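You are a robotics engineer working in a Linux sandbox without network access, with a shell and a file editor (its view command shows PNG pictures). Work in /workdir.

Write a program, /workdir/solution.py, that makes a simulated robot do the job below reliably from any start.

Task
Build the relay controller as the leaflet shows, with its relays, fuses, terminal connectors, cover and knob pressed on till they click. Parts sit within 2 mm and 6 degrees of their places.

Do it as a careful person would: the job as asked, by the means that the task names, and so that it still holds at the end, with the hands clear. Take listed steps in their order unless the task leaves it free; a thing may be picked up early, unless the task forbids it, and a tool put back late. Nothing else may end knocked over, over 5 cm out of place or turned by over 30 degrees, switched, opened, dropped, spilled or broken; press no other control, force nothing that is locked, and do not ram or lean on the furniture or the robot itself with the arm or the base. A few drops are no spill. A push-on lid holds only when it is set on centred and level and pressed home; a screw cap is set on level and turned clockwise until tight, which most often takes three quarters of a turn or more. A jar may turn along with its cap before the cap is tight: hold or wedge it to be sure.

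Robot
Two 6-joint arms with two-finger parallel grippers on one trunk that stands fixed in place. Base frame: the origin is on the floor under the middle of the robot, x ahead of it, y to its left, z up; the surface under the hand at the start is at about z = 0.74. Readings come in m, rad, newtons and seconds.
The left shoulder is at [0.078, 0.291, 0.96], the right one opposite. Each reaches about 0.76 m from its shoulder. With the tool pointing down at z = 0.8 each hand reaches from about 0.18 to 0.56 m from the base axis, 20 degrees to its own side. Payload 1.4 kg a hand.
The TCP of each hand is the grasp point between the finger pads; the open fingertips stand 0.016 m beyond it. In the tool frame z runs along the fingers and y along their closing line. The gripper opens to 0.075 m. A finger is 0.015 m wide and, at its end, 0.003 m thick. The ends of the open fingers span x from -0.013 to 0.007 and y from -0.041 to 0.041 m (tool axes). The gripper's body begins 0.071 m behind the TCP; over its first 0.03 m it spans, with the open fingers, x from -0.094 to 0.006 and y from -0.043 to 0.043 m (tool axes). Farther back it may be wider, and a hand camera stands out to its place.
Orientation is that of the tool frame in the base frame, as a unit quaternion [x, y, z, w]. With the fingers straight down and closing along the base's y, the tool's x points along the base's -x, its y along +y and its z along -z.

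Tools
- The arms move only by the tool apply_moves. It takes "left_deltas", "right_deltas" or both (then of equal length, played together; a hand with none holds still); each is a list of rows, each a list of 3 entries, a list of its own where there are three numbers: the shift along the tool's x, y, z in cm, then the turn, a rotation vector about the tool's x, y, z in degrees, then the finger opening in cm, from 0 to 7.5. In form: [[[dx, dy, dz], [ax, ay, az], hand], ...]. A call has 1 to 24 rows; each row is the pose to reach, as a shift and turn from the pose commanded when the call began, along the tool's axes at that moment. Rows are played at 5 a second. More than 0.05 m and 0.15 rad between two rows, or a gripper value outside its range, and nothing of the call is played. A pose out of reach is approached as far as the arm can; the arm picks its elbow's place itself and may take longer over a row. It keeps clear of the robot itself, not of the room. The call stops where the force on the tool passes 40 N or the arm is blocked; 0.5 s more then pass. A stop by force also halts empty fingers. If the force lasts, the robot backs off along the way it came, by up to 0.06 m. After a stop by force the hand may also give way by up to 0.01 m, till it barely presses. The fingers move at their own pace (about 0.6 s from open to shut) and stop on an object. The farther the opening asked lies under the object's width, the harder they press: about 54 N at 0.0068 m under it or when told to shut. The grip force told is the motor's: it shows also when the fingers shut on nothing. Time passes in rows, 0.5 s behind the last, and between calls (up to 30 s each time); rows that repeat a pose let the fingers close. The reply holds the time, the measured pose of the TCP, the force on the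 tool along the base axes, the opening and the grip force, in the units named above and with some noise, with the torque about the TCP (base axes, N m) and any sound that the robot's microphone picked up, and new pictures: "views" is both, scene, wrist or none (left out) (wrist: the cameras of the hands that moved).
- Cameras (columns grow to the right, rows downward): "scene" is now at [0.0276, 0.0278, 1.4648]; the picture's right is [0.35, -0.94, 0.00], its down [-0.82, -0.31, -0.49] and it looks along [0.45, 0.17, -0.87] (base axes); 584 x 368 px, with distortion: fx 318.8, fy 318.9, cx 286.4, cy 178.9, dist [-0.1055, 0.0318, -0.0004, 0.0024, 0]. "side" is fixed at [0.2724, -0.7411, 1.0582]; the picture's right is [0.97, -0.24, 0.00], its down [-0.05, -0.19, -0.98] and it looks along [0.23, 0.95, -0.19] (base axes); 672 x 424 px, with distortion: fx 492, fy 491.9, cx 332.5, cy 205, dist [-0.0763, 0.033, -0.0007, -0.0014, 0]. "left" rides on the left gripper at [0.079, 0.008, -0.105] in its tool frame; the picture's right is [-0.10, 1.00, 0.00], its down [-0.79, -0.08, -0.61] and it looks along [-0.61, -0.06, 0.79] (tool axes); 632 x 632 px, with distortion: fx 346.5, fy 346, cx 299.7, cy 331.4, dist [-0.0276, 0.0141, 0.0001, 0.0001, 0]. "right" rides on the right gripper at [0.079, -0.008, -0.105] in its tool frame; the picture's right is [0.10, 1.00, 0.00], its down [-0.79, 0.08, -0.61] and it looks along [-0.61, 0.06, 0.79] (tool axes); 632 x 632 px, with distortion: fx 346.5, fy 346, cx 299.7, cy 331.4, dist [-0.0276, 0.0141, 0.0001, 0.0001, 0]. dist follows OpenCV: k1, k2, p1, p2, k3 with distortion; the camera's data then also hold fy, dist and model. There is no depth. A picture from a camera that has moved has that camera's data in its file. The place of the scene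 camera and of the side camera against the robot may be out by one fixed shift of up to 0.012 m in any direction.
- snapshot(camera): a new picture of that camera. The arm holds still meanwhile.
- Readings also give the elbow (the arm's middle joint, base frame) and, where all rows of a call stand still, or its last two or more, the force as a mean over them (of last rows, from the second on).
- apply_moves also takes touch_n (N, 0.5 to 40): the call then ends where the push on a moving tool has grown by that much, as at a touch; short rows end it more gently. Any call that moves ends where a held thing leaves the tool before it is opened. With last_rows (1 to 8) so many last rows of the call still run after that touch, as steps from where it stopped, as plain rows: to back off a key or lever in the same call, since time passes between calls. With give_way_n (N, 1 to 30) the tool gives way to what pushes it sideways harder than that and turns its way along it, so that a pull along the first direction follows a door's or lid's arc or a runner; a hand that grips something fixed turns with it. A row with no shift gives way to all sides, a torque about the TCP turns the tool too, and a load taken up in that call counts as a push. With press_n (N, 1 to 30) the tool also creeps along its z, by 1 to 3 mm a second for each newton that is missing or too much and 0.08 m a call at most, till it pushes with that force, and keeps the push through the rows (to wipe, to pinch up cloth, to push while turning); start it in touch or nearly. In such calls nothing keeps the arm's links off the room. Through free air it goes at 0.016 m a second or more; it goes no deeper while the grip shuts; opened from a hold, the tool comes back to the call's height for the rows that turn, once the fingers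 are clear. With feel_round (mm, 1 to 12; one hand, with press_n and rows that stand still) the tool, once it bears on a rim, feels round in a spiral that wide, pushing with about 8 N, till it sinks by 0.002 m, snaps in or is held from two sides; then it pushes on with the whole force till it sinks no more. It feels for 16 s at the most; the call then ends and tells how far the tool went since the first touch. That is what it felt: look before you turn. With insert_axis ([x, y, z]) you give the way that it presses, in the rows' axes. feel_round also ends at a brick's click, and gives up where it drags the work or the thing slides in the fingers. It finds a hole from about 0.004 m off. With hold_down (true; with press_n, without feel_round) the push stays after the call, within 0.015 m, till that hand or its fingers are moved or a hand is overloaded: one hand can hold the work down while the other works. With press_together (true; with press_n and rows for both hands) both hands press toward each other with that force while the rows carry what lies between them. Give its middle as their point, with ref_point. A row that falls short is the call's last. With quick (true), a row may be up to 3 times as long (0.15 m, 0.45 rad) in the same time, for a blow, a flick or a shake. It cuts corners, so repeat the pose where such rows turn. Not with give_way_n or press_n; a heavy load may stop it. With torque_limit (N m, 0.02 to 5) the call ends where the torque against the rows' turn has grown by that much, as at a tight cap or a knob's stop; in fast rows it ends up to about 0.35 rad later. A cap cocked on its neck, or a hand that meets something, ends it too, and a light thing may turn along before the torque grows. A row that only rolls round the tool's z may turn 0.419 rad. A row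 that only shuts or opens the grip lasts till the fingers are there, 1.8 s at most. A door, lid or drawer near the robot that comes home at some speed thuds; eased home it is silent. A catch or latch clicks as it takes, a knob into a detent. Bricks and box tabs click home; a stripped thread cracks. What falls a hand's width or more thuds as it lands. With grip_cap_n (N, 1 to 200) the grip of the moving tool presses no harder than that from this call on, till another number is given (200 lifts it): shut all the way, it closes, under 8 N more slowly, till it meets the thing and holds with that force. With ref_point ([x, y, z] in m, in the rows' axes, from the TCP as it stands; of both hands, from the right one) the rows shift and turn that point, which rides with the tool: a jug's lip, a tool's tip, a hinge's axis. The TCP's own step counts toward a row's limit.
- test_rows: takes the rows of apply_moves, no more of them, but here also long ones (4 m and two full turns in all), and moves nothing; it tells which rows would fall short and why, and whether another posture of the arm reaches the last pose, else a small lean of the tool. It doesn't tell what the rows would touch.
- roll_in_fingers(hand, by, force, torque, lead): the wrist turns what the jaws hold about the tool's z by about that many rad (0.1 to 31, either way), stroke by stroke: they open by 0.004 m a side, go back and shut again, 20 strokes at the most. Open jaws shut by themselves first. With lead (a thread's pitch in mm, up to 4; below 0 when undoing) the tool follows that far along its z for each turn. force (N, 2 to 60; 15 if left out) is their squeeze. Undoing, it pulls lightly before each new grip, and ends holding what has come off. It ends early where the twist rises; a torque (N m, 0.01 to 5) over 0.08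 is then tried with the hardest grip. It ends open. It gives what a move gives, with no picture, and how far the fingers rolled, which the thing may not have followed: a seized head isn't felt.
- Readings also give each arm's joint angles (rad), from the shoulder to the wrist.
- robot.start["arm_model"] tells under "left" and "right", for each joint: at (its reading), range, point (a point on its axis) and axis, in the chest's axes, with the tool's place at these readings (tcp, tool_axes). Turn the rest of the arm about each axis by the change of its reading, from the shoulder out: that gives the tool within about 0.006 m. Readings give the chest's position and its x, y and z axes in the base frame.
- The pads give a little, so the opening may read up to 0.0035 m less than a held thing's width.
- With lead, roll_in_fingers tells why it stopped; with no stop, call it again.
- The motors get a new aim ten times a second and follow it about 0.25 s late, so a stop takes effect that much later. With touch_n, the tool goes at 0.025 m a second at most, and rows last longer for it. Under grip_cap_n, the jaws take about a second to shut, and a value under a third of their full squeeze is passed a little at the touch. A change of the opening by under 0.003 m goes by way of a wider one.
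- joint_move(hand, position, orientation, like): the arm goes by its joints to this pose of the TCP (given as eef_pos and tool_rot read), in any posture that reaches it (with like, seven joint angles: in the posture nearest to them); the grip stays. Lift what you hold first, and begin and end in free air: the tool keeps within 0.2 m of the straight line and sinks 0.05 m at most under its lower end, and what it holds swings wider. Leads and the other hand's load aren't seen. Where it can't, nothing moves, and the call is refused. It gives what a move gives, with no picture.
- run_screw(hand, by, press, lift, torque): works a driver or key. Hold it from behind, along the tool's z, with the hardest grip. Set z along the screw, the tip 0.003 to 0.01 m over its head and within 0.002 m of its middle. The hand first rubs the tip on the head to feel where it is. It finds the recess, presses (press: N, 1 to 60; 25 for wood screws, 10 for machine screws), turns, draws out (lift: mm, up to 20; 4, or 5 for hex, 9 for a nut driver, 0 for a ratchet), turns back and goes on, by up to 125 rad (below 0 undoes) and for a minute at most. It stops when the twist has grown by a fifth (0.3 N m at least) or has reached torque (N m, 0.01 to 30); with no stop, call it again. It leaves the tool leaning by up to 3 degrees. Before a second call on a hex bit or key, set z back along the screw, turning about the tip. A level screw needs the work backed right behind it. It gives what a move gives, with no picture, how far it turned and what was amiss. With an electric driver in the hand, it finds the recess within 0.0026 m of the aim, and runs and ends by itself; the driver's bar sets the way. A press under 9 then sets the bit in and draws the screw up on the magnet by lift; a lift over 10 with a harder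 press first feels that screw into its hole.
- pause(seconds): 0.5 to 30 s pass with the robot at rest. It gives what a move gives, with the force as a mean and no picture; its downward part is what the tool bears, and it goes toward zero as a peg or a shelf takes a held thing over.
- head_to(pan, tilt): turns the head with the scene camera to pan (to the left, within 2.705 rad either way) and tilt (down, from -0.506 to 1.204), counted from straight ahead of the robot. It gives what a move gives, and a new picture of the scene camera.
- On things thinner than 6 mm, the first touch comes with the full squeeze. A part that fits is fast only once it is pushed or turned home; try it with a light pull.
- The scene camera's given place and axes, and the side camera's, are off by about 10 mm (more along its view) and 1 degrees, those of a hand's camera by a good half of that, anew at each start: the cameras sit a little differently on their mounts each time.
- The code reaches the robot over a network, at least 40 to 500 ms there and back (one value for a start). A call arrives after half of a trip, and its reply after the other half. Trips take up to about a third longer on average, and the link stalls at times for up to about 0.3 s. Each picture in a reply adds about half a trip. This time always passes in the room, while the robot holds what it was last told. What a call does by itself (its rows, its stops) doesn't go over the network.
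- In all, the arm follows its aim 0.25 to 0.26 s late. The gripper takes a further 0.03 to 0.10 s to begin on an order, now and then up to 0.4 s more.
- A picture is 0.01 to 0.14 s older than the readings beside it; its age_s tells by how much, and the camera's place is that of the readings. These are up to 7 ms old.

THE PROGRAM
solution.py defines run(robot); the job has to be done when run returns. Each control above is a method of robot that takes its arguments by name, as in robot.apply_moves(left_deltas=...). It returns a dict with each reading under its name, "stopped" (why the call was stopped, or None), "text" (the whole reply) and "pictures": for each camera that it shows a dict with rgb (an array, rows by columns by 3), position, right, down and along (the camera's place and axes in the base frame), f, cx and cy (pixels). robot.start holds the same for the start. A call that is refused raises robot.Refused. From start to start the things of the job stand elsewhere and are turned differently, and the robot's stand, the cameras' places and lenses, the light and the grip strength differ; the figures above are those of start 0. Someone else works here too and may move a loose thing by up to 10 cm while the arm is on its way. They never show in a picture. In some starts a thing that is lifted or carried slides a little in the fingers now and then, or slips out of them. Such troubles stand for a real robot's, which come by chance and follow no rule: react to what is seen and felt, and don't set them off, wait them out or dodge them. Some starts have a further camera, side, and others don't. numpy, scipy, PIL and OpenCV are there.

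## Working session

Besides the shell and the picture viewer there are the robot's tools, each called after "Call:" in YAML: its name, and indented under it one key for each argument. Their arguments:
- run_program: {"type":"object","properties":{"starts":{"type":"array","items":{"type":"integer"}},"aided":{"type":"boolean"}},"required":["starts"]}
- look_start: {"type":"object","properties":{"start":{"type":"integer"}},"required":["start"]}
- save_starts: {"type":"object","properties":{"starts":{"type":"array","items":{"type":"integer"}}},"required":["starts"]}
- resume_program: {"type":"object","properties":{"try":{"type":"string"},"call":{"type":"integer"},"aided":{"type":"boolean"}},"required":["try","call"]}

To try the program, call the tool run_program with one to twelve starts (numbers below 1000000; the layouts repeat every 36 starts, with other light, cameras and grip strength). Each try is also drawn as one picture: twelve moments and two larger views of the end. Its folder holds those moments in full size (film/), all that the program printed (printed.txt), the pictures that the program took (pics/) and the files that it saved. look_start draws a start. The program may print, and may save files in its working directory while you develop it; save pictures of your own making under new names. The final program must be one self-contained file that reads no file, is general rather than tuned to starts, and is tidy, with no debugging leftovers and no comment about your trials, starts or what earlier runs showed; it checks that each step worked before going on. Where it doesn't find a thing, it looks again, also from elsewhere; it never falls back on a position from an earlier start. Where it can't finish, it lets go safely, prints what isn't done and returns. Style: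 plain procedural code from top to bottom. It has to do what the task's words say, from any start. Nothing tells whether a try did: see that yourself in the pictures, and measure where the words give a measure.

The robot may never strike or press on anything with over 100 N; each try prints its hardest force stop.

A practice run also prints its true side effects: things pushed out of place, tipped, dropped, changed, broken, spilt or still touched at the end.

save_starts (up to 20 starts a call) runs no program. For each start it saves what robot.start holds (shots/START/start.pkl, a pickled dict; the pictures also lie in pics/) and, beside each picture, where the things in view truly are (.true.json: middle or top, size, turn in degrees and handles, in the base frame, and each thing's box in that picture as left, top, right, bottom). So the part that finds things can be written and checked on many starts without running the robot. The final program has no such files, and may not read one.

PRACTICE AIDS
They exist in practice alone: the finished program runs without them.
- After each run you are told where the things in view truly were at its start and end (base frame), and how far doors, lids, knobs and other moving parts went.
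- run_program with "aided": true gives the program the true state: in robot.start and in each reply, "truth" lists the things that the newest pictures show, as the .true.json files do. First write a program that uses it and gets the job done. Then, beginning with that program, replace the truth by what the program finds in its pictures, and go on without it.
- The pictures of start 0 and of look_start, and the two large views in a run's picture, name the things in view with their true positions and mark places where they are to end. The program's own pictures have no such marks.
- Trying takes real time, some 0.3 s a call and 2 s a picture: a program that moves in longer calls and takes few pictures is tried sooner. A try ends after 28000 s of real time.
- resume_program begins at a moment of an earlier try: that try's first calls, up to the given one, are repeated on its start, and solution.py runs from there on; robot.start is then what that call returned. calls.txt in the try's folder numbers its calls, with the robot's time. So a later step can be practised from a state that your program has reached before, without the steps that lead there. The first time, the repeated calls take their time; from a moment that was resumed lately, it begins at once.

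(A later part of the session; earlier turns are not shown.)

```bash
cd /workdir; cat src/c_vision.py src/d_motion.py
```

```text
# ---------------------------------------------------------------- pictures

def tint(rgb):
    """Colours as red-green, yellow-blue and a lightly weighted brightness."""
    r, g, b = np.moveaxis(np.log(np.maximum(rgb, 0) + 25.0), -1, 0)
    return np.stack([r - g, (r + g) / 2 - b, 0.15 * (r + g + b)], -1).astype(np.float32)


def lit(paint, normal):
    """A paint's colour on a face: upright faces are darker and lack the sheen of those that look up."""
    upward = np.maximum(np.asarray(normal)[..., 2:], -0.2)
    return np.maximum(np.array(paint) - 22 * (1 - upward), 5) * (0.56 + 0.44 * upward)


def likeness(tints, expected, width):
    return np.exp(-0.5 * (((tints - expected) / width) ** 2).sum(-1))


def table_likeness(tints):
    return likeness(tints, tint(TABLE), np.float32([0.06, 0.09, 0.4]))


def balanced(rgb):
    """The picture with its colours scaled so that the table has its usual brown; burnt-out parts stay white."""
    rgb = rgb.astype(np.float32)
    pixels = rgb[::4, ::4].reshape(-1, 3) + 1
    warm, yellow = np.log(pixels[:, 0] / pixels[:, 1]), np.log(pixels[:, 1] / pixels[:, 2])
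    brown = (warm > 0.08) & (warm < 0.36) & (yellow > 0.02) & (yellow < 0.42) & (pixels[:, 0] > 40)
    image = rgb * (TABLE / np.median(pixels[brown], 0)).astype(np.float32) if brown.sum() > 200 else rgb
    burnt = np.clip((rgb.min(-1, keepdims=True) - 215) / 25, 0, 1)
    return image + burnt * (image.max(-1, keepdims=True) - image)


def camera_pose(picture):
    axes = np.array([picture["right"], picture["down"], picture["along"]]).T
    return frame(Rotation.from_matrix(axes).as_matrix(), np.array(picture["position"]) * 1000)


def view_of(picture, pose):
    image = balanced(picture["rgb"])
    tints = tint(image)
    return dict(image=image, tint=tints, labels=sort_colours(tints), pose=pose, size=np.array(image.shape[1::-1]), dist=picture["dist"],
                focal=np.array([picture["f"], picture["fy"]]), centre=np.array([picture["cx"], picture["cy"]]))


def lens(view, points):
    """The pixels of points given in the camera's frame."""
    depth = np.maximum(points[..., 2], 1e-3)
    x, y = np.clip(points[..., 0] / depth, -2, 2), np.clip(points[..., 1] / depth, -2, 2)
    k1, k2, p1, p2, k3 = view["dist"]
    r = x * x + y * y
    gain = 1 + r * (k1 + r * (k2 + r * k3))
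    bent = np.stack([x * gain + 2 * p1 * x * y + p2 * (r + 2 * x * x),
                     y * gain + 2 * p2 * x * y + p1 * (r + 2 * y * y)], -1)
    return bent * view["focal"] + view["centre"]


def project(view, points):
    return lens(view, carry(inv(view["pose"]), points))


def rays(view, pixels):
    """The directions through pixels, in the camera's frame and one unit deep."""
    directions = np.zeros(np.shape(pixels)[:-1] + (3,)) + UP
    for _ in range(6):
        directions[..., :2] += (pixels - lens(view, directions)) / view["focal"]
    return directions


def ground(view, pixels, z):
    """Where the rays through pixels come down to a height."""
    eye, directions = view["pose"][:3, 3], rays(view, pixels) @ view["pose"][:3, :3].T
    return eye + directions * (z - eye[2]) / np.minimum(directions[..., 2:], -1e-3)


def within(view, pixels, border=0):
    return ((pixels >= border) & (pixels <= view["size"] - 1 - border)).all(-1)


def sample(image, pixels):
    count, shape = int(np.prod(pixels.shape[:-1])), pixels.shape[:-1] + image.shape[2:]
    flat = np.zeros((count + 1024 - count % 1024, 2), np.float32)
    flat[:count] = pixels.reshape(-1, 2)
    values = cv2.remap(image, flat.reshape(-1, 1024, 2), None, cv2.INTER_LINEAR, borderMode=cv2.BORDER_REPLICATE)
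    return values.reshape((-1,) + image.shape[2:])[:count].reshape(shape)


def render(eye, bodies, directions):
    """Depth, paint, normal and index of the first of the (shape, pose) bodies that each ray meets."""
    count = len(directions)
    depth, colour, normal, owner = np.full(count, 1e6), np.tile(TABLE, (count, 1)), np.tile(UP, (count, 1)), np.full(count, -1)
    for index, (shape, pose) in enumerate(bodies):
        T = inv(eye) @ pose
        for (corners, paint, _), planes in zip(shape["solids"], shape["faces"]):
            corners = carry(T, corners)
            if corners[:, 2].max() < 1:
                continue
            near = np.arange(count)
            if corners[:, 2].min() > 1:
                flat = corners[:, :2] / corners[:, 2:]
                low, high = flat.min(0), flat.max(0)
                near = np.nonzero((directions[:, 0] > low[0]) & (directions[:, 0] < high[0])
                                  & (directions[:, 1] > low[1]) & (directions[:, 1] < high[1]))[0]
            if not len(near):
                continue
            normals = planes[:, :3] @ T[:3, :3].T
            facing = directions[near] @ normals.T
            crossing = (normals @ T[:3, 3] - planes[:, 3]) / (facing + 1e-12)
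            entries = np.where(facing < 0, crossing, -1e9)
            entry = entries.max(1)
            hit = (entry < np.where(facing < 0, 1e9, crossing).min(1)) & (entry > 0) & (entry < depth[near])
            near, face = near[hit], entries[hit].argmax(1)
            depth[near], colour[near], owner[near] = entry[hit], paint, index
            normal[near] = normals[face] @ eye[:3, :3].T
    return depth, colour, normal, owner


def expected_edges(view, shape, pose, others, creases=True):
    """The edge points of a body that should show: index, pixel, normal and the colour step across."""
    T = inv(view["pose"]) @ pose
    points = carry(T, shape["points"])
    pixels = lens(view, points)
    index = np.nonzero((points[:, 2] > 20) & within(view, pixels, 6))[0]
    points, pixels = points[index], pixels[index]
    along = lens(view, points + 0.1 * shape["directions"][index] @ T[:3, :3].T) - pixels
    crosswise = norm(along, axis=1) * 10 * points[:, 2] / view["focal"][0] > 0.3
    normals = unit(along)[:, ::-1] * (-1, 1)
    probes = np.vstack([points / points[:, 2:], rays(view, pixels + 0.8 * normals), rays(view, pixels - 0.8 * normals)])
    depth, paint, facing, owner = (np.array(np.split(part, 3))
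                                  for part in render(view["pose"], [(shape, pose)] + list(others), probes))
    steps = lit(paint[1], facing[1]) - lit(paint[2], facing[2])
    shown = crosswise & (depth[0] > points[:, 2] - 0.15) & (owner[1:] == 0).any(0) & (norm(steps, axis=1) > 12)
    shown &= creases | (norm(paint[1] - paint[2], axis=1) > 12)
    return index[shown], pixels[shown], normals[shown], steps[shown]


def telling(steps):
    """The direction in colour along which to seek each step; small changes of brightness may be shadow."""
    bright = steps.mean(1, keepdims=True)
    return unit(steps - 0.6 * bright - 0.35 * np.clip(bright, -40, 40))


def find_edges(view, pixels, normals, steps, reach):
    """The nearby place of each expected edge in the picture, and how far it is to be trusted."""
    offsets = np.arange(-reach - 1, reach + 1.01, 0.5)
    lines = pixels[:, None] + offsets[None, :, None] * normals[:, None]
    sideways = (normals[:, ::-1] * (1, -1))[:, None]
    profile = sum(sample(view["image"], lines + k * sideways) for k in (-1.2, 0, 1.2)) / 3
    hue = telling(steps)
    slope = np.einsum("nsc,nc->ns", profile[:, 3:] - profile[:, :-3], hue)
    offsets = (offsets[3:] + offsets[:-3]) / 2
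    wanted = 0.45 * (steps * hue).sum(1)
    peak = np.pad((slope[:, 1:-1] >= slope[:, 2:]) & (slope[:, 1:-1] > slope[:, :-2]), ((0, 0), (1, 1)))
    merit = peak * np.minimum(slope, wanted[:, None] + 0.2 * slope) * np.exp(-0.5 * (offsets / (0.8 * reach)) ** 2)
    i, j = np.arange(len(pixels)), merit.argmax(1).clip(1, len(offsets) - 2)
    before, top, after = slope[i, j - 1], slope[i, j], slope[i, j + 1]
    offset = offsets[j] + 0.5 * np.clip(0.5 * (before - after) / np.minimum(before - 2 * top + after, -1e-6), -1, 1)
    trust = (peak[i, j] & (top > np.maximum(2.5, 0.2 * wanted))) * np.minimum(top / 15, 1)
    return pixels + offset[:, None] * normals, trust


def slack(pose, normal, slide, spin, lift, tilt):
    """How firmly a body is expected to keep to a plane, as an information matrix in its own axes."""
    across = np.outer(pose[:3, :3].T @ normal, pose[:3, :3].T @ normal)
    along, zero = np.eye(3) - across, np.zeros((3, 3))
    return np.block([[along / slide ** 2 + across / lift ** 2, zero], [zero, across / spin ** 2 + along / tilt ** 2]])


def image_slopes(view, T, points, directions):
    """How far body points move along picture directions as the body shifts and turns in its own axes."""
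    seen = carry(T, points)
    pull = np.c_[directions, -(directions * seen[:, :2]).sum(1) / seen[:, 2]] @ T[:3, :3] * view["focal"][0] / seen[:, 2:]
    return np.c_[pull, np.radians(np.cross(points, pull))]


def fit(view, shape, pose, firmness, others=(), reaches=(4, 2.5, 2), expected=None):
    """Moves a body till its edges lie on those in the picture; share tells how many of them do."""
    expected, to_camera = pose if expected is None else expected, inv(view["pose"])
    for reach in reaches:
        index, pixels, normals, steps = expected_edges(view, shape, pose, others, reach < 3.5)
        if len(index) < 8:
            return dict(pose=pose, share=0.0, found=0, missed=0, weight=np.zeros((6, 6)))
        found, trust = find_edges(view, pixels, normals, steps, reach)
        for scale in np.geomspace(reach, max(0.5, reach / 5), 5):
            misses = ((found - lens(view, carry(to_camera @ pose, shape["points"][index]))) * normals).sum(1)
            slopes = image_slopes(view, to_camera @ pose, shape["points"][index], normals)
            weighted = slopes.T * trust / (1 + (misses / scale) ** 2) ** 2
            weight = weighted @ slopes
            pose = pose @ twist(np.linalg.solve(weight + firmness, weighted @ misses - firmness @ untwist(inv(expected) @ pose)))
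    good = (trust > 0) & (np.abs(misses) < 1)
    shares = eigh((slopes.T * good) @ slopes + firmness / 2, slopes.T @ slopes + firmness, eigvals_only=True)
    return dict(pose=pose, share=(good.mean() + shares[0]) / 2, found=good.sum(), missed=(~good).sum(), weight=weight)


def blend(view, shape, pose, firmness, others=(), blurs=(7, 3.5)):
    """Moves a body till its blurred colours lie on those in the picture: coarse, but from far off."""
    expected, to_camera = pose, inv(view["pose"])
    for blur in blurs:
        corners = project(view, carry(pose, shape["corners"]))
        low, high = np.maximum(corners.min(0) - 3 * blur, 0), np.minimum(corners.max(0) + 3 * blur, view["size"] - 1)
        if (high - low).min() < 4 * blur:
            break
        grid = np.stack(np.meshgrid(*(np.arange(a, b, blur / 1.3) for a, b in zip(low, high))), -1)
        directions = rays(view, grid.reshape(-1, 2))
        depth, paint, normal, owner = render(view["pose"], [(shape, pose)] + list(others), directions)
        wanted, cover, depth, hidden = (cv2.GaussianBlur(layer.astype(np.float32).reshape(grid.shape[:2] + (-1,)), (0, 0), 1.3).reshape(len(owner), -1)
                                        for layer in (tint(lit(paint, normal)), owner == 0, depth * (owner == 0), owner > 0))
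        used = (cover[:, 0] > 0.02) & (hidden[:, 0] < 0.05)
        points = carry(inv(to_camera @ pose), (directions * depth)[used] / cover[used])
        image = cv2.GaussianBlur(view["tint"], (0, 0), blur)
        gradients = [cv2.Sobel(image, -1, *order, scale=1 / 8) for order in ((1, 0), (0, 1))]
        for _ in range(7 * used.any()):
            pixels = lens(view, carry(to_camera @ pose, points))
            misses = (wanted[used] - sample(image, pixels)) * (1, 1, 0.5)
            trust = np.repeat(150 * within(view, pixels) / (1 + (misses ** 2).sum(1) / 0.04), 3)
            steep = np.stack([sample(gradient, pixels) * (1, 1, 0.5) for gradient in gradients], -1)
            slopes = image_slopes(view, to_camera @ pose, np.repeat(points, 3, axis=0), steep.reshape(-1, 2))
            weighted = slopes.T * trust
            pose = pose @ twist(np.linalg.solve(weighted @ slopes + firmness,
                                                weighted @ misses.ravel() - firmness @ untwist(inv(expected) @ pose)))
    return pose


def best_distinct(scores, pixels, apart, keep):
    """Indices of the best scoring poses whose points differ in the picture."""
    chosen, scores = [], scores.copy()
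    for _ in range(keep):
        chosen.append(scores.argmax())
        scores[np.abs(pixels - pixels[chosen[-1]]).max((1, 2)) < apart] = -np.inf
    return chosen


def by_edges(view, shape, pose, trials, others=(), keep=3):
    """The trial poses, all near a pose, under which the body's edges meet the strongest contrast."""
    index, _, normals, steps = expected_edges(view, shape, pose, others)
    if len(index) < 8:
        return [pose]
    some = np.unique(np.linspace(0, len(index) - 1, 160).astype(int))
    normals, steps = normals[some], steps[some]
    pixels = lens(view, carry(inv(view["pose"]) @ trials, shape["points"][index[some]]))
    image = cv2.GaussianBlur(view["image"], (0, 0), 1.2)
    hue = telling(steps)
    contrast = ((sample(image, pixels + 3 * normals) - sample(image, pixels - 3 * normals)) * hue).sum(-1)
    scores = np.clip(contrast / np.maximum((steps * hue).sum(1), 20), -0.3, 0.7).mean(1)
    return trials[best_distinct(scores, pixels, 6, keep)]


def top_colours(shape):
    """Points on and around a body as it looks from above, their tints, and which are table."""
    low, high = shape["low"] - 12, shape["high"] + 12
    step = np.sqrt(np.prod((high - low)[:2]) / 500)
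    spots = lattice(np.arange(low[0] + step / 2, high[0], step), np.arange(low[1] + step / 2, high[1], step))
    eye = shift(0, 0, 5000) @ DOWN
    directions = np.c_[spots * (-1, 1) / 5000, np.ones(len(spots))]
    depth, colour, _, owner = render(eye, [(shape, np.eye(4))], directions)
    return carry(eye, directions * np.where(owner < 0, 5000 - shape["low"][2], depth)[:, None]), tint(colour), owner < 0


def by_colours(view, shape, trials, keep=3, blur=1.5):
    """The trial poses under which an upright body's colours agree best with the picture."""
    points, tints, on_table = top_colours(shape)
    image, scores = cv2.GaussianBlur(np.dstack([view["tint"], table_likeness(view["tint"])]), (0, 0), blur), []
    for batch in np.array_split(trials, 1 + len(trials) // 2000):
        pixels = lens(view, carry(inv(view["pose"]) @ batch, points))
        seen = sample(image, pixels)
        merit = np.where(on_table, seen[..., 3] - 0.7, likeness(seen[..., :3], tints, np.float32(0.2)) + 0.2 - 1.5 * seen[..., 3])
        scores.append((merit * within(view, pixels)).mean(1))
    ends = carry(trials, [shape["low"], shape["high"]])
    return trials[best_distinct(np.concatenate(scores), ends, 10, keep)]


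# ---------------------------------------------------------------- moving

GLIDE_SLOPE = np.array([0.04, 0, 0, 0, 0.05, 0.06])   # degrees per mm of height


def reading(hand):
    reply = link["reply"]
    return frame(Rotation.from_quat(reply[hand + "_tool_rot"]).as_matrix(), np.array(reply[hand + "_eef_pos"]) * 1000)


def corrected(hand, read):
    return forward(hand, inverse(hand, read) + arms[hand]["offset"])


def tool(hand):
    """Where the tool truly is, as far as the calibration tells."""
    return corrected(hand, reading(hand))


def opening(hand):
    return link["reply"][hand + "_finger_gap"] * 1000


def heard(word):
    return word in str(link["reply"].get("heard", "")).lower()


def strain(hand, pose, push, point):
    """How far the soft joints must be told to go beyond a pose to push with a force at a point of the tool."""
    places = carry(forward(hand, inverse(hand, pose) + np.vstack([np.zeros(6), np.eye(6) / 100])), [point])[:, 0]
    return (places[1:] - places[0]) @ push * np.degrees(1) ** 2 / 10 / STIFFNESS


def drive(hand, angles, gap=None, **options):
    """Takes the joints through these angles from those last asked; true if all rows ran."""
    arm = arms[hand]
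    arm["gap"] = arm["gap"] if gap is None else float(np.clip(gap, 0, 75))
    for first in range(0, len(angles), 24):
        batch = np.array(angles[first:first + 24])
        steps = map(untwist, inv(forward(hand, arm["asked"] - arm["offset"])) @ forward(hand, batch - arm["offset"]))
        rows = [[(step[:3] / 10).tolist(), step[3:].tolist(), arm["gap"] / 10] for step in steps]
        link["reply"] = link["robot"].apply_moves(**{hand + "_deltas": rows}, **options)
        arm["asked"] = batch[-1]
        if link["reply"]["stopped"] or any("out of reach" in key for key in link["reply"]):
            arm["asked"] = inverse(hand, tool(hand))
            return False
    return True


def play(hand, path, gap=None, **options):
    """Plays tool poses through free air, taking up what the joints have fallen short so far."""
    arms[hand]["asked"] = inverse(hand, tool(hand))
    return drive(hand, inverse(hand, np.array(path)), gap, **options)


def straight(start, end, step=40.0):
    """Poses along a straight line, without its start."""
    way = untwist(inv(start) @ end)
    count = int(max(norm(way[:3]) / step, norm(way[3:]) / 7.5)) + 1
    return [start @ twist(way * (k + 1) / count) for k in range(count)]


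def sweep(hand, start, end):
    """Poses along an even motion of the joints that never dips, without its start."""
    first, last = inverse(hand, start), inverse(hand, end)
    for count in range(1, 200):
        share = np.linspace(0, 1, count + 1)
        path = forward(hand, first + share[:, None] * (last - first))
        path[:, 2, 3] = np.maximum(path[:, 2, 3], start[2, 3] + share * (end[2, 3] - start[2, 3]))
        steps = inv(path[:-1]) @ path[1:]
        if norm(steps[:, :3, 3], axis=1).max() < 44 and np.trace(steps, axis1=1, axis2=2).min() > 2 + 2 * np.cos(0.135):
            return list(path[1:])


def move(hand, goal, gap=None, step=40.0, **options):
    return play(hand, straight(tool(hand), goal, step) + [goal], gap, **options)


def settle(hand, goal, tolerance=0.7):
    """Moves to a pose, and again for what the soft joints fell short."""
    for _ in range(5):
        miss = untwist(inv(tool(hand)) @ goal)
        if norm(miss[:3]) < tolerance and norm(miss[3:]) < max(0.7, tolerance / 2):
            break
        move(hand, goal)


def glide(hand, goal, heights):
    """Comes down on a pose by stages, each joint from one side, so that friction and play do not spoil the aim."""
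    for height in heights:
        here = inverse(hand, tool(hand))
        there = inverse(hand, shift(0, 0, height) @ goal) + min(height, 35) * GLIDE_SLOPE
        count = int(min(norm(forward(hand, there)[:3, 3] - tool(hand)[:3, 3]) / 2, 7)) + 2
        if not play(hand, forward(hand, np.r_[np.linspace(here, there, count + 1)[1:], [there]])):
            return False
    return True


def bear(hand, pose, push, point, rows=5):
    """Goes evenly to a pose at which a point of the tool pushes with a force."""
    aim = inverse(hand, pose) + strain(hand, pose, push, point)
    return drive(hand, np.r_[np.linspace(arms[hand]["asked"], aim, rows + 1)[1:], [aim] * 2])


def set_fingers(hand, gap, **options):
    play(hand, [tool(hand)] * 4, gap, **options)


def look(hand):
    """A picture from a hand's camera, with the fingers as they stand in it."""
    arm, picture = arms[hand], link["robot"].snapshot(camera=hand)["pictures"][hand]
    read = camera_pose(picture) @ inv(arm["stated eye"])
    view = view_of(picture, corrected(hand, read) @ arm["eye"])
    view.update(hand=hand, joints=inverse(hand, read), tool=corrected(hand, read))
    view["fingers"] = (shape_of(finger_solids(opening(hand))), view["tool"])
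    return view


def find_fingers(hand):
    """Calibrates the place of a hand's camera by its open fingers."""
    view = look(hand)
    shape, pose = view["fingers"]
    trials = pose @ shift(*lattice(spread(18, 1.5), spread(14, 1.5), spread(22, 4)).T)
    firmness = np.diag(1 / np.array([6, 6, 8, 0.5, 0.5, 0.5]) ** 2)
    best = max((fit(view, shape, trial, firmness, expected=pose) for trial in by_edges(view, shape, pose, trials)),
               key=lambda result: result["share"])
    if best["share"] > 0.55:
        arms[hand]["eye"] = arms[hand]["finger eye"] = inv(best["pose"]) @ view["pose"]
        arms[hand]["finger weight"] = best["weight"]
    return best["share"] > 0.55


def begin(robot):
    link.update(robot=robot, reply=robot.start)
    things.clear()
    for hand in SIDE:
        eye = inv(reading(hand)) @ camera_pose(robot.start["pictures"][hand])
        arms[hand] = {"offset": np.zeros(6), "stated eye": eye, "eye": eye, "gap": 75.0, "load": None}
```

```bash
cd /workdir; cat src/e_calib.py src/f_parts.py; cat dev/dbg.py; cat solution.py
```

```text
# ---------------------------------------------------------------- calibrating the arms

def lying_flat(kind, x, y, yaw):
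    return shift(x, y, TABLE_Z - SHAPES[kind]["low"][2]) @ turn(Z, yaw)


def viewpoint(hand, target, aims, distance):
    """Tool poses with these orientations from which the hand's camera has a target ahead of the fingers."""
    offset = carry(arms[hand]["eye"], [distance * unit(np.array([0, -0.38, 1]))])[0]
    poses = aims.copy()
    poses[..., :3, 3] = target - aims[..., :3, :3] @ offset
    return poses


def sight(view, thing, reach, loose=False):
    """Finds a large thing within reach of where it was."""
    shape, pose = thing["shape"], thing["pose"]
    firmness, others = slack(pose, UP, 30, 15, *((15, 3) if loose else (4, 1))), [view["fingers"]]
    offsets = lattice(spread(reach, 7), spread(reach, 7), spread(min(reach / 3, 42), 7))
    results = []
    for trial in by_colours(view, shape, pose @ shift(offsets[:, 0], offsets[:, 1], 0) @ turn(Z, offsets[:, 2]), blur=5):
        results.append(fit(view, shape, blend(view, shape, trial, firmness, others), firmness, others, (6, 4, 2.5, 2)))
        if results[-1]["share"] > 0.6:
            break
    return max(results, key=lambda result: result["share"])


def solve_calibration(sightings):
    """Joint offsets, camera mounts and landmark places that agree best with all sightings."""
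    marks = list({id(s["thing"]): s["thing"] for s in sightings}.values())
    which = [[mark is s["thing"] for mark in marks].index(True) for s in sightings]
    noise = np.diag(np.array([1, 1, 1, 0.25, 0.25, 0.25]) ** 2)
    scales = [np.linalg.cholesky(inv(inv(s["weight"] + 1e-4 * np.eye(6)) + noise)).T for s in sightings]
    mounts = np.diag(1 / np.array([6, 6, 8, 0.4, 0.4, 0.4]) ** 2)
    fingers = {hand: np.linalg.cholesky(arms[hand]["finger weight"] + 1e-6 * np.eye(6)).T for hand in SIDE}

    def unpack(v):
        offsets = {hand: v[12 * i:12 * i + 6] for i, hand in enumerate(SIDE)}
        eyes = {hand: arms[hand]["stated eye"] @ twist(v[12 * i + 6:12 * i + 12]) for i, hand in enumerate(SIDE)}
        return offsets, eyes, [lying_flat(mark["kind"], *place) for mark, place in zip(marks, v[24:].reshape(-1, 3))]

    def misfits(v):
        offsets, eyes, places = unpack(v)
        errors = []
        for s, index, scale in zip(sightings, which, scales):
            error = scale @ untwist(inv(forward(s["hand"], s["joints"] + offsets[s["hand"]]) @ eyes[s["hand"]] @ s["seen"]) @ places[index])
            errors.append(error / (1 + error @ error / 12) ** 0.4)
        for i, hand in enumerate(SIDE):
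            errors += [offsets[hand] / (1, 1.5, 1.5, 2, 2, 3), np.sqrt(mounts) @ v[12 * i + 6:12 * i + 12],
                       fingers[hand] @ untwist(arms[hand]["finger eye"] @ inv(eyes[hand]))]
        return np.concatenate(errors)

    first = [np.r_[arms[hand]["offset"], untwist(inv(arms[hand]["stated eye"]) @ arms[hand]["eye"])] for hand in SIDE]
    first += [np.r_[mark["pose"][:2, 3], heading(mark["pose"][:2, 0])] for mark in marks]
    result = least_squares(misfits, np.concatenate(first), max_nfev=25)
    offsets, eyes, places = unpack(result.x)
    for hand in SIDE:
        arms[hand].update(offset=offsets[hand], eye=eyes[hand])
    for mark, place in zip(marks, places):
        mark["pose"] = place
    return norm(result.fun[:6 * len(sightings)].reshape(-1, 6), axis=1)


# ---------------------------------------------------------------- finding small parts

PAINTS = {"relay": BLUE, "yellow fuse": YELLOW, "red fuse": RED, "green connector": GREEN,
          "orange connector": ORANGE, "grey connector": GREY, "knob": BLACK}
NEUTRAL = 5   # from this index on, the paints have no hue
RESTS = np.array([np.eye(4), turn(Y, 90), turn(Y, -90), turn(X, 90), turn(X, -90), turn(X, 180)])


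def sort_colours(tints):
    """For each tint the index of the part in PAINTS that it may belong to, or -1 for the table."""
    samples = [(index, tint(colour)) for index, paint in enumerate(np.array(list(PAINTS.values())))
               for colour in (0.6 * lit(paint, 0 * UP), 1.1 * lit(paint, 0 * UP), 0.8 * paint, 1.25 * paint - 20, paint + 45)]
    samples += [(-1, tint(TABLE * gain)) for gain in (0.3, 0.45, 0.7, 1.1)]
    labels, centres = map(np.array, zip(*samples))
    return labels[((centres ** 2).sum(1) - 2 * tints @ centres.T).argmin(-1)]


def resting(shape, attitude, middle, floor):
    """The pose of a part in some attitude, with its main solid's middle over a point and its foot on a floor."""
    x, y, _ = middle - carry(attitude, [shape["solids"][0][0].mean(0)])[0]
    return shift(x, y, floor - carry(attitude, shape["corners"])[:, 2].min()) @ attitude


def middle_of(thing):
    return carry(thing["pose"], [thing["shape"]["solids"][0][0].mean(0)])[0]


def outline(view, solids, pose, origin, size):
    """The picture of solids as a mask, within a window."""
    mask = np.zeros(tuple(size[::-1]), np.uint8)
    for corners, _, _ in solids:
        pixels = (project(view, carry(pose, corners)) - origin) * 8
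        cv2.fillConvexPoly(mask, cv2.convexHull(pixels.astype(np.int32)), 1, shift=3)
    return mask


def agreement(view, shape, pose, others, pixels):
    """How well the colours at some pixels agree with a body, each of whose faces may be lit in its own way."""
    _, paint, normal, owner = render(view["pose"], [(shape, pose)] + list(others), rays(view, pixels))
    seen, wanted, main = sample(view["tint"], pixels), tint(lit(paint, normal)), (paint == shape["solids"][0][1]).all(1)
    merit = np.where(owner < 0, table_likeness(seen), likeness(seen, wanted, 0.3) * (1 - table_likeness(seen)))
    faces = np.where(owner == 0, np.round(normal @ pose[:3, :3]) @ (1, 3, 9), np.nan)
    for face in np.unique(faces[main & (owner == 0)]):
        on = faces == face
        lighting = np.clip(np.median((seen - wanted)[on & main], 0), -0.45, 0.45)
        close = likeness(seen[on], wanted[on] + np.where(main[on, None], 1, (0, 0, 1)) * lighting,
                         np.where(main[on, None], (0.17, 0.17, 0.08), (0.4, 0.4, 0.15)))
        merit[on] = close * (1 - table_likeness(seen[on]))
    return merit.mean()


def identify(view, kind, pixel, floor, others):
    """The ways in which a part may lie near a pixel, the likeliest first."""
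    shape, own = SHAPES[kind], list(PAINTS).index(kind)
    painted = [solid for solid in shape["solids"] if solid[1] == PAINTS[kind]]
    spot = ground(view, pixel, floor + 12)
    half = int(26 * view["focal"][0] / norm(spot - view["pose"][:3, 3])) + 3
    size, origin = np.array([2 * half + 1] * 2), np.round(pixel).astype(int) - half
    labels = view["labels"]
    evidence = np.select([labels == own, labels < 0, labels >= NEUTRAL], [1, -1, 0.8 if own >= NEUTRAL else 0.15], -0.1)
    evidence = cv2.getRectSubPix(evidence.astype(np.float32), (3 * half + 1 | 1,) * 2, tuple(map(float, origin + half)))
    guesses = []
    for rest in RESTS:
        for quarter in range(0, 360, 360 if kind == "knob" and abs(rest[2, 2]) > 0.5 else 90):
            tried = []
            for yaw in range(quarter, quarter + 90, 15):
                pose = resting(shape, turn(Z, yaw) @ rest, spot, floor)
                scores = cv2.matchTemplate(evidence, outline(view, painted, pose, origin, size).astype(np.float32), cv2.TM_CCORR)
                moved = np.array(cv2.minMaxLoc(scores)[3]) - (len(scores) - 1) / 2
                tried.append((scores.max(), shift(*(ground(view, pixel + moved, floor + 12) - spot)) @ pose))
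            guesses.append(max(tried, key=lambda guess: guess[0]))
    pixels, best = origin + lattice(*[np.arange(0, 2 * half, half / 22)] * 2), max(score for score, _ in guesses)
    results = []
    for score, pose in guesses:
        if score >= 0.7 * best or pose[2, 2] > 0.5:
            result = fit(view, shape, pose, slack(pose, UP, 8, 12, 2.5, 2), others, (5, 3, 2))
            result["merit"] = (result["share"] + 0.15 * pose[2, 2]
                               + 12 * agreement(view, shape, result["pose"], others, pixels))
            results.append(result)
    return sorted(results, key=lambda result: -result["merit"])
import sys,pickle,time; sys.path[:0]=['/workdir/dev','/workdir/tools']
import main as M
from main import *
np.set_printoptions(precision=1,suppress=True,linewidth=200)
KIND={'grey controller housing':'housing','green controller board':'board','grey controller cover':'cover','white parts tray':'tray','blue plug-in relay':'relay','yellow blade fuse':'yellow fuse','red blade fuse':'red fuse','green terminal connector':'green connector','orange terminal connector':'orange connector','grey terminal connector':'grey connector','black knob':'knob'}
def from_truth(tr):
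    out=[]
    for t in [t for t in tr if t['name'] in KIND]:
        k=KIND[t['name']];c=np.array(t['centre'])*1000
        out.append(dict(kind=k,shape=SHAPES[k],pose=lying_flat(k,c[0],c[1],t['yaw']),tilt=t['tilt'],centre=c))
    return out
def first(kind): return [t for t in things if t['kind']==kind][0]
def brief(h='left'):
    r=link['reply'];skip=('pictures','text','truth','chest','head','joint','elbow','eef_pos','tool_rot','right' if h=='left' else 'left')
    return {k.replace(h+'_',''):v for k,v in r.items() if not any(s in k for s in skip) and v is not None}
def draw(view,bodies,s=2,box=None,pad=15,others=()):
    im=np.clip(view['image'],0,255).astype(np.uint8)[:,:,::-1]
    if box is None:
        uv=project(view,carry(bodies[0][1],bodies[0][0]['corners']));box=np.r_[np.clip(uv.min(0)-pad,0,view['size']-20),np.clip(uv.max(0)+pad,20,view['size'])].astype(int)
    lo=np.array(box[:2]);im=cv2.resize(im[box[1]:box[3],box[0]:box[2]],None,fx=s,fy=s,interpolation=cv2.INTER_CUBIC)
    for i,(sh,T) in enumerate(bodies):
        for p in expected_edges(view,sh,T,list(bodies[:i])+list(bodies[i+1:])+list(others))[1]:
            cv2.circle(im,tuple((((p-lo+.5)*s-.5)*8).astype(int)),6,[(0,255,255),(255,0,255),(255,255,0)][i%3],-1,cv2.LINE_AA,3)
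    return im
def sheet(ims,n,size=None):
    if size: 
        o=[]
        for im in ims:
            k=min(size[0]/im.shape[1],size[1]/im.shape[0]);a=cv2.resize(im,None,fx=k,fy=k,interpolation=cv2.INTER_AREA)[:size[1],:size[0]]
            b=np.zeros((size[1],size[0],3),np.uint8);b[:a.shape[0],:a.shape[1]]=a;o.append(b)
        ims=o
    while len(ims)%n: ims=ims+[np.zeros_like(ims[0])]
    return np.vstack([np.hstack(ims[i:i+n]) for i in range(0,len(ims),n)])
def hop(h,T,z=860):
    A=tool(h)
    if A[2,3]<z-5: move(h,shift(0,0,z-A[2,3])@A)
    B=shift(0,0,max(0,z-T[2,3]))@T
    assert leeway(h,B)>0 and leeway(h,T)>0 and T[2,2]<-.5,(leeway(h,B),leeway(h,T),T)
    ok=play(h,sweep(h,tool(h),B)+[B])
    if not ok: print('hop short',brief(h))
    settle(h,B,3)
def quick_calib(h,kinds):
    S=[]
    for i,(roll,pitch,lean) in enumerate([(0,0,0),(-90,0,0),(-90,-25,0),(90,0,0),(90,25,0),(0,25,0),(45,0,15),(-45,10,-15)]):
        t=first(kinds[i%len(kinds)]);c=t['pose'][:3,3]
        T=viewpoint(h,c,pointing(heading(c-shoulder(h))+roll,pitch,lean),270)
        if leeway(h,T)<4: continue
        hop(h,T,800);v=look(h);r=sight(v,t,40 if len(S)<3 else 15,True)
        print(t['kind'],round(r['share'],2),untwist(inv(t['pose'])@r['pose']))
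        if r['share']>0.55:
            S.append(dict(hand=h,joints=v['joints'],seen=inv(v['pose'])@r['pose'],weight=r['weight'],thing=t));e=solve_calibration(S)
    print(e,arms[h]['offset'],untwist(inv(arms[h]['stated eye'])@arms[h]['eye']))
def save_state(name): pickle.dump((arms,things),open(f'/workdir/state_{name}.pkl','wb'))
def load_state(robot,name):
    a,t=pickle.load(open(f'/workdir/state_{name}.pkl','rb'));link.update(robot=robot,reply=robot.pause(seconds=0.5));arms.update(a);things[:]=t
import json,glob
def load_pic(path):
    p=json.load(open(path[:-4]+'.json'));p['rgb']=cv2.imread(path)[:,:,::-1].copy();return p
def load_view(path,gap=75):
    p=load_pic(path);h=path[:-4].split('_')[-1]
    class R:
        def snapshot(camera): return dict(pictures={camera:p})
    link.update(robot=R,reply={h+'_finger_gap':gap/1000});return look(h)
def offline_state(name):
    a,t=pickle.load(open(f'/workdir/state_{name}.pkl','rb'));arms.update(a);things[:]=t
def refine_model(make,p,data,free,pitch=2.0,rounds=4,sig=1.0):
    """data: list of [view,pose,others,firmness]"""
    p=dict(p);p0=dict(p)
    for it in range(rounds):
        B=shape_of(make(p),pitch);dP=[]
        for k in free:
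            for e in(1e-4,-1e-4):
                q=shape_of(make({**p,k:p[k]+e}),pitch)['points']
                if q.shape==B['points'].shape and abs(q-B['points']).max()<1e-2: dP.append((q-B['points'])/e);break
            else: dP.append(B['points']*0)
        H=np.eye(len(free))/sig**2;g=np.array([p0[k]-p[k] for k in free])/sig**2;st=[]
        for d in data:
            r=fit(d[0],B,d[1],d[3],d[2],(3,2));d[1]=r['pose'];st.append(r['share'])
            i,px,n,steps=expected_edges(d[0],B,d[1],d[2]);f,tr=find_edges(d[0],px,n,steps,2.5);res=((f-px)*n).sum(1);w=4*tr/(1+(res/.9)**2)**2
            J=image_slopes(d[0],inv(d[0]['pose'])@d[1],B['points'][i],n);K=np.stack([(J[:,:3]*x[i]).sum(1) for x in dP],1)
            Hi=inv((J.T*w)@J+d[3]);JK=(J.T*w)@K
            H+=(K.T*w)@K-JK.T@Hi@JK;g+=(K.T*w)@res-JK.T@Hi@((J.T*w)@res)
        for k,x in zip(free,np.linalg.solve(H,g)): p[k]+=x
    print((np.sort(st)*100).astype(int));print(', '.join(f'{k}={p[k]:.2f}±{s:.2f}' for k,s in zip(free,np.sqrt(np.diag(inv(H))))))
    return p
def refind(h,t,reach=15,roll=0,d=260):
    c=t['pose'][:3,3];hop(h,next(T for T in[viewpoint(h,c,pointing(heading(c-shoulder(h))+roll,p),d) for p in(0,10,20,30,40)] if leeway(h,T)>3),820)
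    v=look(h);r=sight(v,t,reach);print('  refind',t['kind'],round(r['share'],2),untwist(inv(t['pose'])@r['pose']));t['pose']=r['pose'];return v
def level(t,z=None):
    P=t['pose'];t['pose']=shift(P[0,3],P[1,3],P[2,3] if z is None else z)@turn(Z,heading(P[:2,0]))
_ls=load_state
def load_state(robot,name):
    _ls(robot,name)
    for t in things: t['shape']=SHAPES[t['kind']]
def blob_near(v,k,c,minarea=150):
    lab=v['labels'];i=list(PAINTS).index(k);m=(lab==i) if i<5 else (lab>=5)
    m&=outline(v,v['fingers'][0]['solids'],v['tool'],np.zeros(2),v['size'])==0
    n,l,st,cs=cv2.connectedComponentsWithStats(cv2.morphologyEx(m.astype(np.uint8),cv2.MORPH_OPEN,np.ones((3,3))))
    u=project(v,[c])[0];j=min([j for j in range(1,n) if st[j,4]>minarea],key=lambda j:norm(cs[j]-u));return m,cs[j]
def find_part(h,k,xy,d=190,roll=0):
    c=np.array([*xy,750.]);hop(h,next(T for T in[viewpoint(h,c,pointing(heading(c-shoulder(h))+roll,p),d) for p in(0,10,20,30,40)] if leeway(h,T)>3),800)
    v=look(h);m,px=blob_near(v,k,c);r=identify(v,k,px,740,[v['fingers']])[0]
    print('found',k,round(r['share'],2),untwist(r['pose']));return dict(kind=k,shape=SHAPES[k],pose=r['pose'])
def pick(h,t,G,gap):
    T=t['pose']@G;hop(h,T,810);set_fingers(h,gap);settle(h,shift(0,0,15)@T,1.5)
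    v=look(h);r=fit(v,t['shape'],t['pose'],slack(t['pose'],UP,4,4,2,1),[v['fingers']],(8,5,3,2));print(' pre',round(r['share'],2),untwist(inv(t['pose'])@r['pose']));t['pose']=r['pose']
    T=t['pose']@G;settle(h,T,1);set_fingers(h,0);print(' grip',brief());assert opening(h)>4;move(h,shift(0,0,50)@T)
def in_hand(v,t,G,others=()):
    P=v['tool']@inv(G);r=fit(v,t['shape'],P,slack(P,v['tool'][:3,1],3,5,1,1.5),[v['fingers']]+list(others),(8,5,3,2))
    print(' in hand',round(r['share'],2),untwist(inv(P)@r['pose']));t['pose']=r['pose'];return inv(r['pose'])@v['tool']
def board_fit(v,others=()):
    B=first('board');r=fit(v,B['shape'],B['pose'],slack(B['pose'],UP,4,2,2,1),[v['fingers']]+list(others),(8,5,3,2))
    print(' board',round(r['share'],2),untwist(inv(B['pose'])@r['pose']));B['pose']=r['pose']
def bodies(ts): return [(t['shape'],t['pose']) for t in ts]
_ls2=load_state
def load_state(robot,name):
    _ls2(robot,name)
    for h in SIDE: arms[h]['gap']=0. if link['reply'][h+'_grasp_force']>10 else min(75.,opening(h))
def hover(h,t,G,seat,seated,top):
    B=first('board');goal=lambda:B['pose']@shift(0,0,top)@seat@G
    glide(h,goal(),(32,18));v=look(h);G=in_hand(v,t,G,bodies(seated+[B]));board_fit(v,bodies(seated+[t]))
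    glide(h,goal(),(9,4,0));return G
def rel(h,G,seat): return untwist(inv(first('board')['pose']@seat)@tool(h)@inv(G))
def probe(h,t,G,seat,seated,top,off,forces=(3,6)):
    B=first('board');G=hover(h,t,G,shift(*off,0)@seat,seated,top);a=rel(h,G,seat);q0=arms[h]['asked'];P=forward(h,q0);up=B['pose'][:3,2];out=[]
    for F in forces:
        bear(h,shift(*(-4*up))@P,-F*up,inv(G)[:3,3]);out.append(rel(h,G,seat)[:3])
        if heard('snap'): out.append(f'SNAP at {F}');break
    print(off,'hover',a,'->',*out,brief()['mean force'])
    sn=heard('snap');bear(h,shift(*(-5*up))@P,0*up,inv(G)[:3,3])
    if not sn: bear(h,shift(*(10*up))@P,0*up,inv(G)[:3,3]);print('      lifted',rel(h,G,seat)[:3],brief()['mean force'])
    return G,sn
def release(h,t,seat,seated,gap):
    B=first('board');set_fingers(h,gap);move(h,shift(0,0,25)@tool(h));v=look(h);t['pose']=B['pose']@seat;board_fit(v,bodies(seated+[t]))
    P=B['pose']@seat;r=fit(v,t['shape'],P,slack(P,UP,2,3,4,3),[v['fingers']]+bodies(seated+[B]),(8,5,3,2));print('seated',round(r['share'],2),untwist(inv(P)@r['pose']),link['reply']['clock'])
def see(h,t,G,seat,seated=()):
    B=first('board');v=look(h);Q=v['tool']@inv(G);o=[v['fingers']]+bodies(seated)
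    r=fit(v,t['shape'],Q,slack(Q,v['tool'][:3,1],3,5,1,1.5),o+[(B['shape'],B['pose'])],(8,5,3,2))
    b=fit(v,B['shape'],B['pose'],slack(B['pose'],UP,4,2,2,1),o+[(t['shape'],r['pose'])],(8,5,3,2));return untwist(inv(b['pose']@seat)@r['pose'])
def insert(h,t,G,seat,top,seated,forces=(10,16,22,28),off=(0,0)):
    B=first('board');hop(h,B['pose']@seat@G,B['pose'][2,3]+(seat@G)[2,3]+top+(60 if t['kind']=='cover' else 45))
    goal=lambda:B['pose']@shift(*off,top+1.5)@seat@G
    glide(h,goal(),(22,));v=look(h);G=in_hand(v,t,G,bodies(seated+[B]));board_fit(v,bodies(seated+[t]))
    cv2.imwrite(f"hover_{t['kind'][:5].strip()}.png",draw(v,bodies([t,B]),2,box=(130,60,480,460),others=[v['fingers']]+bodies(seated)))
    glide(h,goal(),(9,3,0));pt=inv(G)[:3,3];R=B['pose'][:3,:3];P=shift(0,0,-3.5)@forward(h,arms[h]['asked']);S=shift(*seat[:3,3]);turned=inv(S)@seat
    def show(tag):
        e=see(h,t,G,seat,seated);e[:3]=turned[:3,:3]@e[:3];print(' ',tag,e,rel(h,G,seat)[:3],brief()['mean force'],brief()['torque'],link['reply'].get('heard'),link['reply']['stopped']);return e
    bear(h,P,R@[0,0,-3],pt,3);e=show('land')
    for k in range(3):
        d=-np.r_[e[:2],0]
        if norm(d)<.7: break
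        P=shift(*(R@d))@P;bear(h,P,R@(unit(d)*1.2+[0,0,-3]),pt,5);e=show('slide')
    for F in forces:
        P=shift(0,0,-1)@P;ok=bear(h,P,R@[0,0,-F],pt,4);sn=heard('snap') or heard('click');show(F)
        if sn or not ok: break
    bear(h,tool(h),R@[0,0,-1.],pt,5);print('  unloaded',rel(h,G,seat),brief()['mean force'])
    set_fingers(h,opening(h)+11);move(h,shift(0,0,30)@tool(h));v=look(h);t['pose']=B['pose']@seat;board_fit(v,bodies(seated+[t]))
    P=B['pose']@seat;r=fit(v,t['shape'],P,slack(P,UP,2,3,4,3),[v['fingers']]+bodies(seated+[B]),(8,5,3,2));print('seated',round(r['share'],2),untwist(inv(P)@r['pose']),link['reply']['clock'])
    t['pose']=P;seated.append(t);things.append(t)
def put(h,t,G,P):
    hop(h,P@G,830);glide(h,P@G,(20,6,1));print(' put',brief()['force']);set_fingers(h,opening(h)+12);move(h,shift(0,0,40)@tool(h));t['pose']=P
import sys; sys.path.insert(0,'/workdir/dev')
from dbg import *
def run(robot):
    load_state(robot,'f');h='left';B=first('board');H=first('housing');t=things.pop();seated=[H,things[-1]];Gt=pickle.load(open('/workdir/Gt.pkl','rb'))
    T=t['pose']@Gt;hop(h,T,830);set_fingers(h,42);glide(h,T,(25,12));look(h);glide(h,T,(5,0));print(untwist(inv(T)@tool(h)),brief());set_fingers(h,0);print(brief());assert opening(h)>20
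    glide(h,T,(12,));move(h,shift(0,0,60)@T)
    insert(h,t,Gt,shift(37,0,1),8,seated,forces=(8,12,16,21))
    save_state('g')
```

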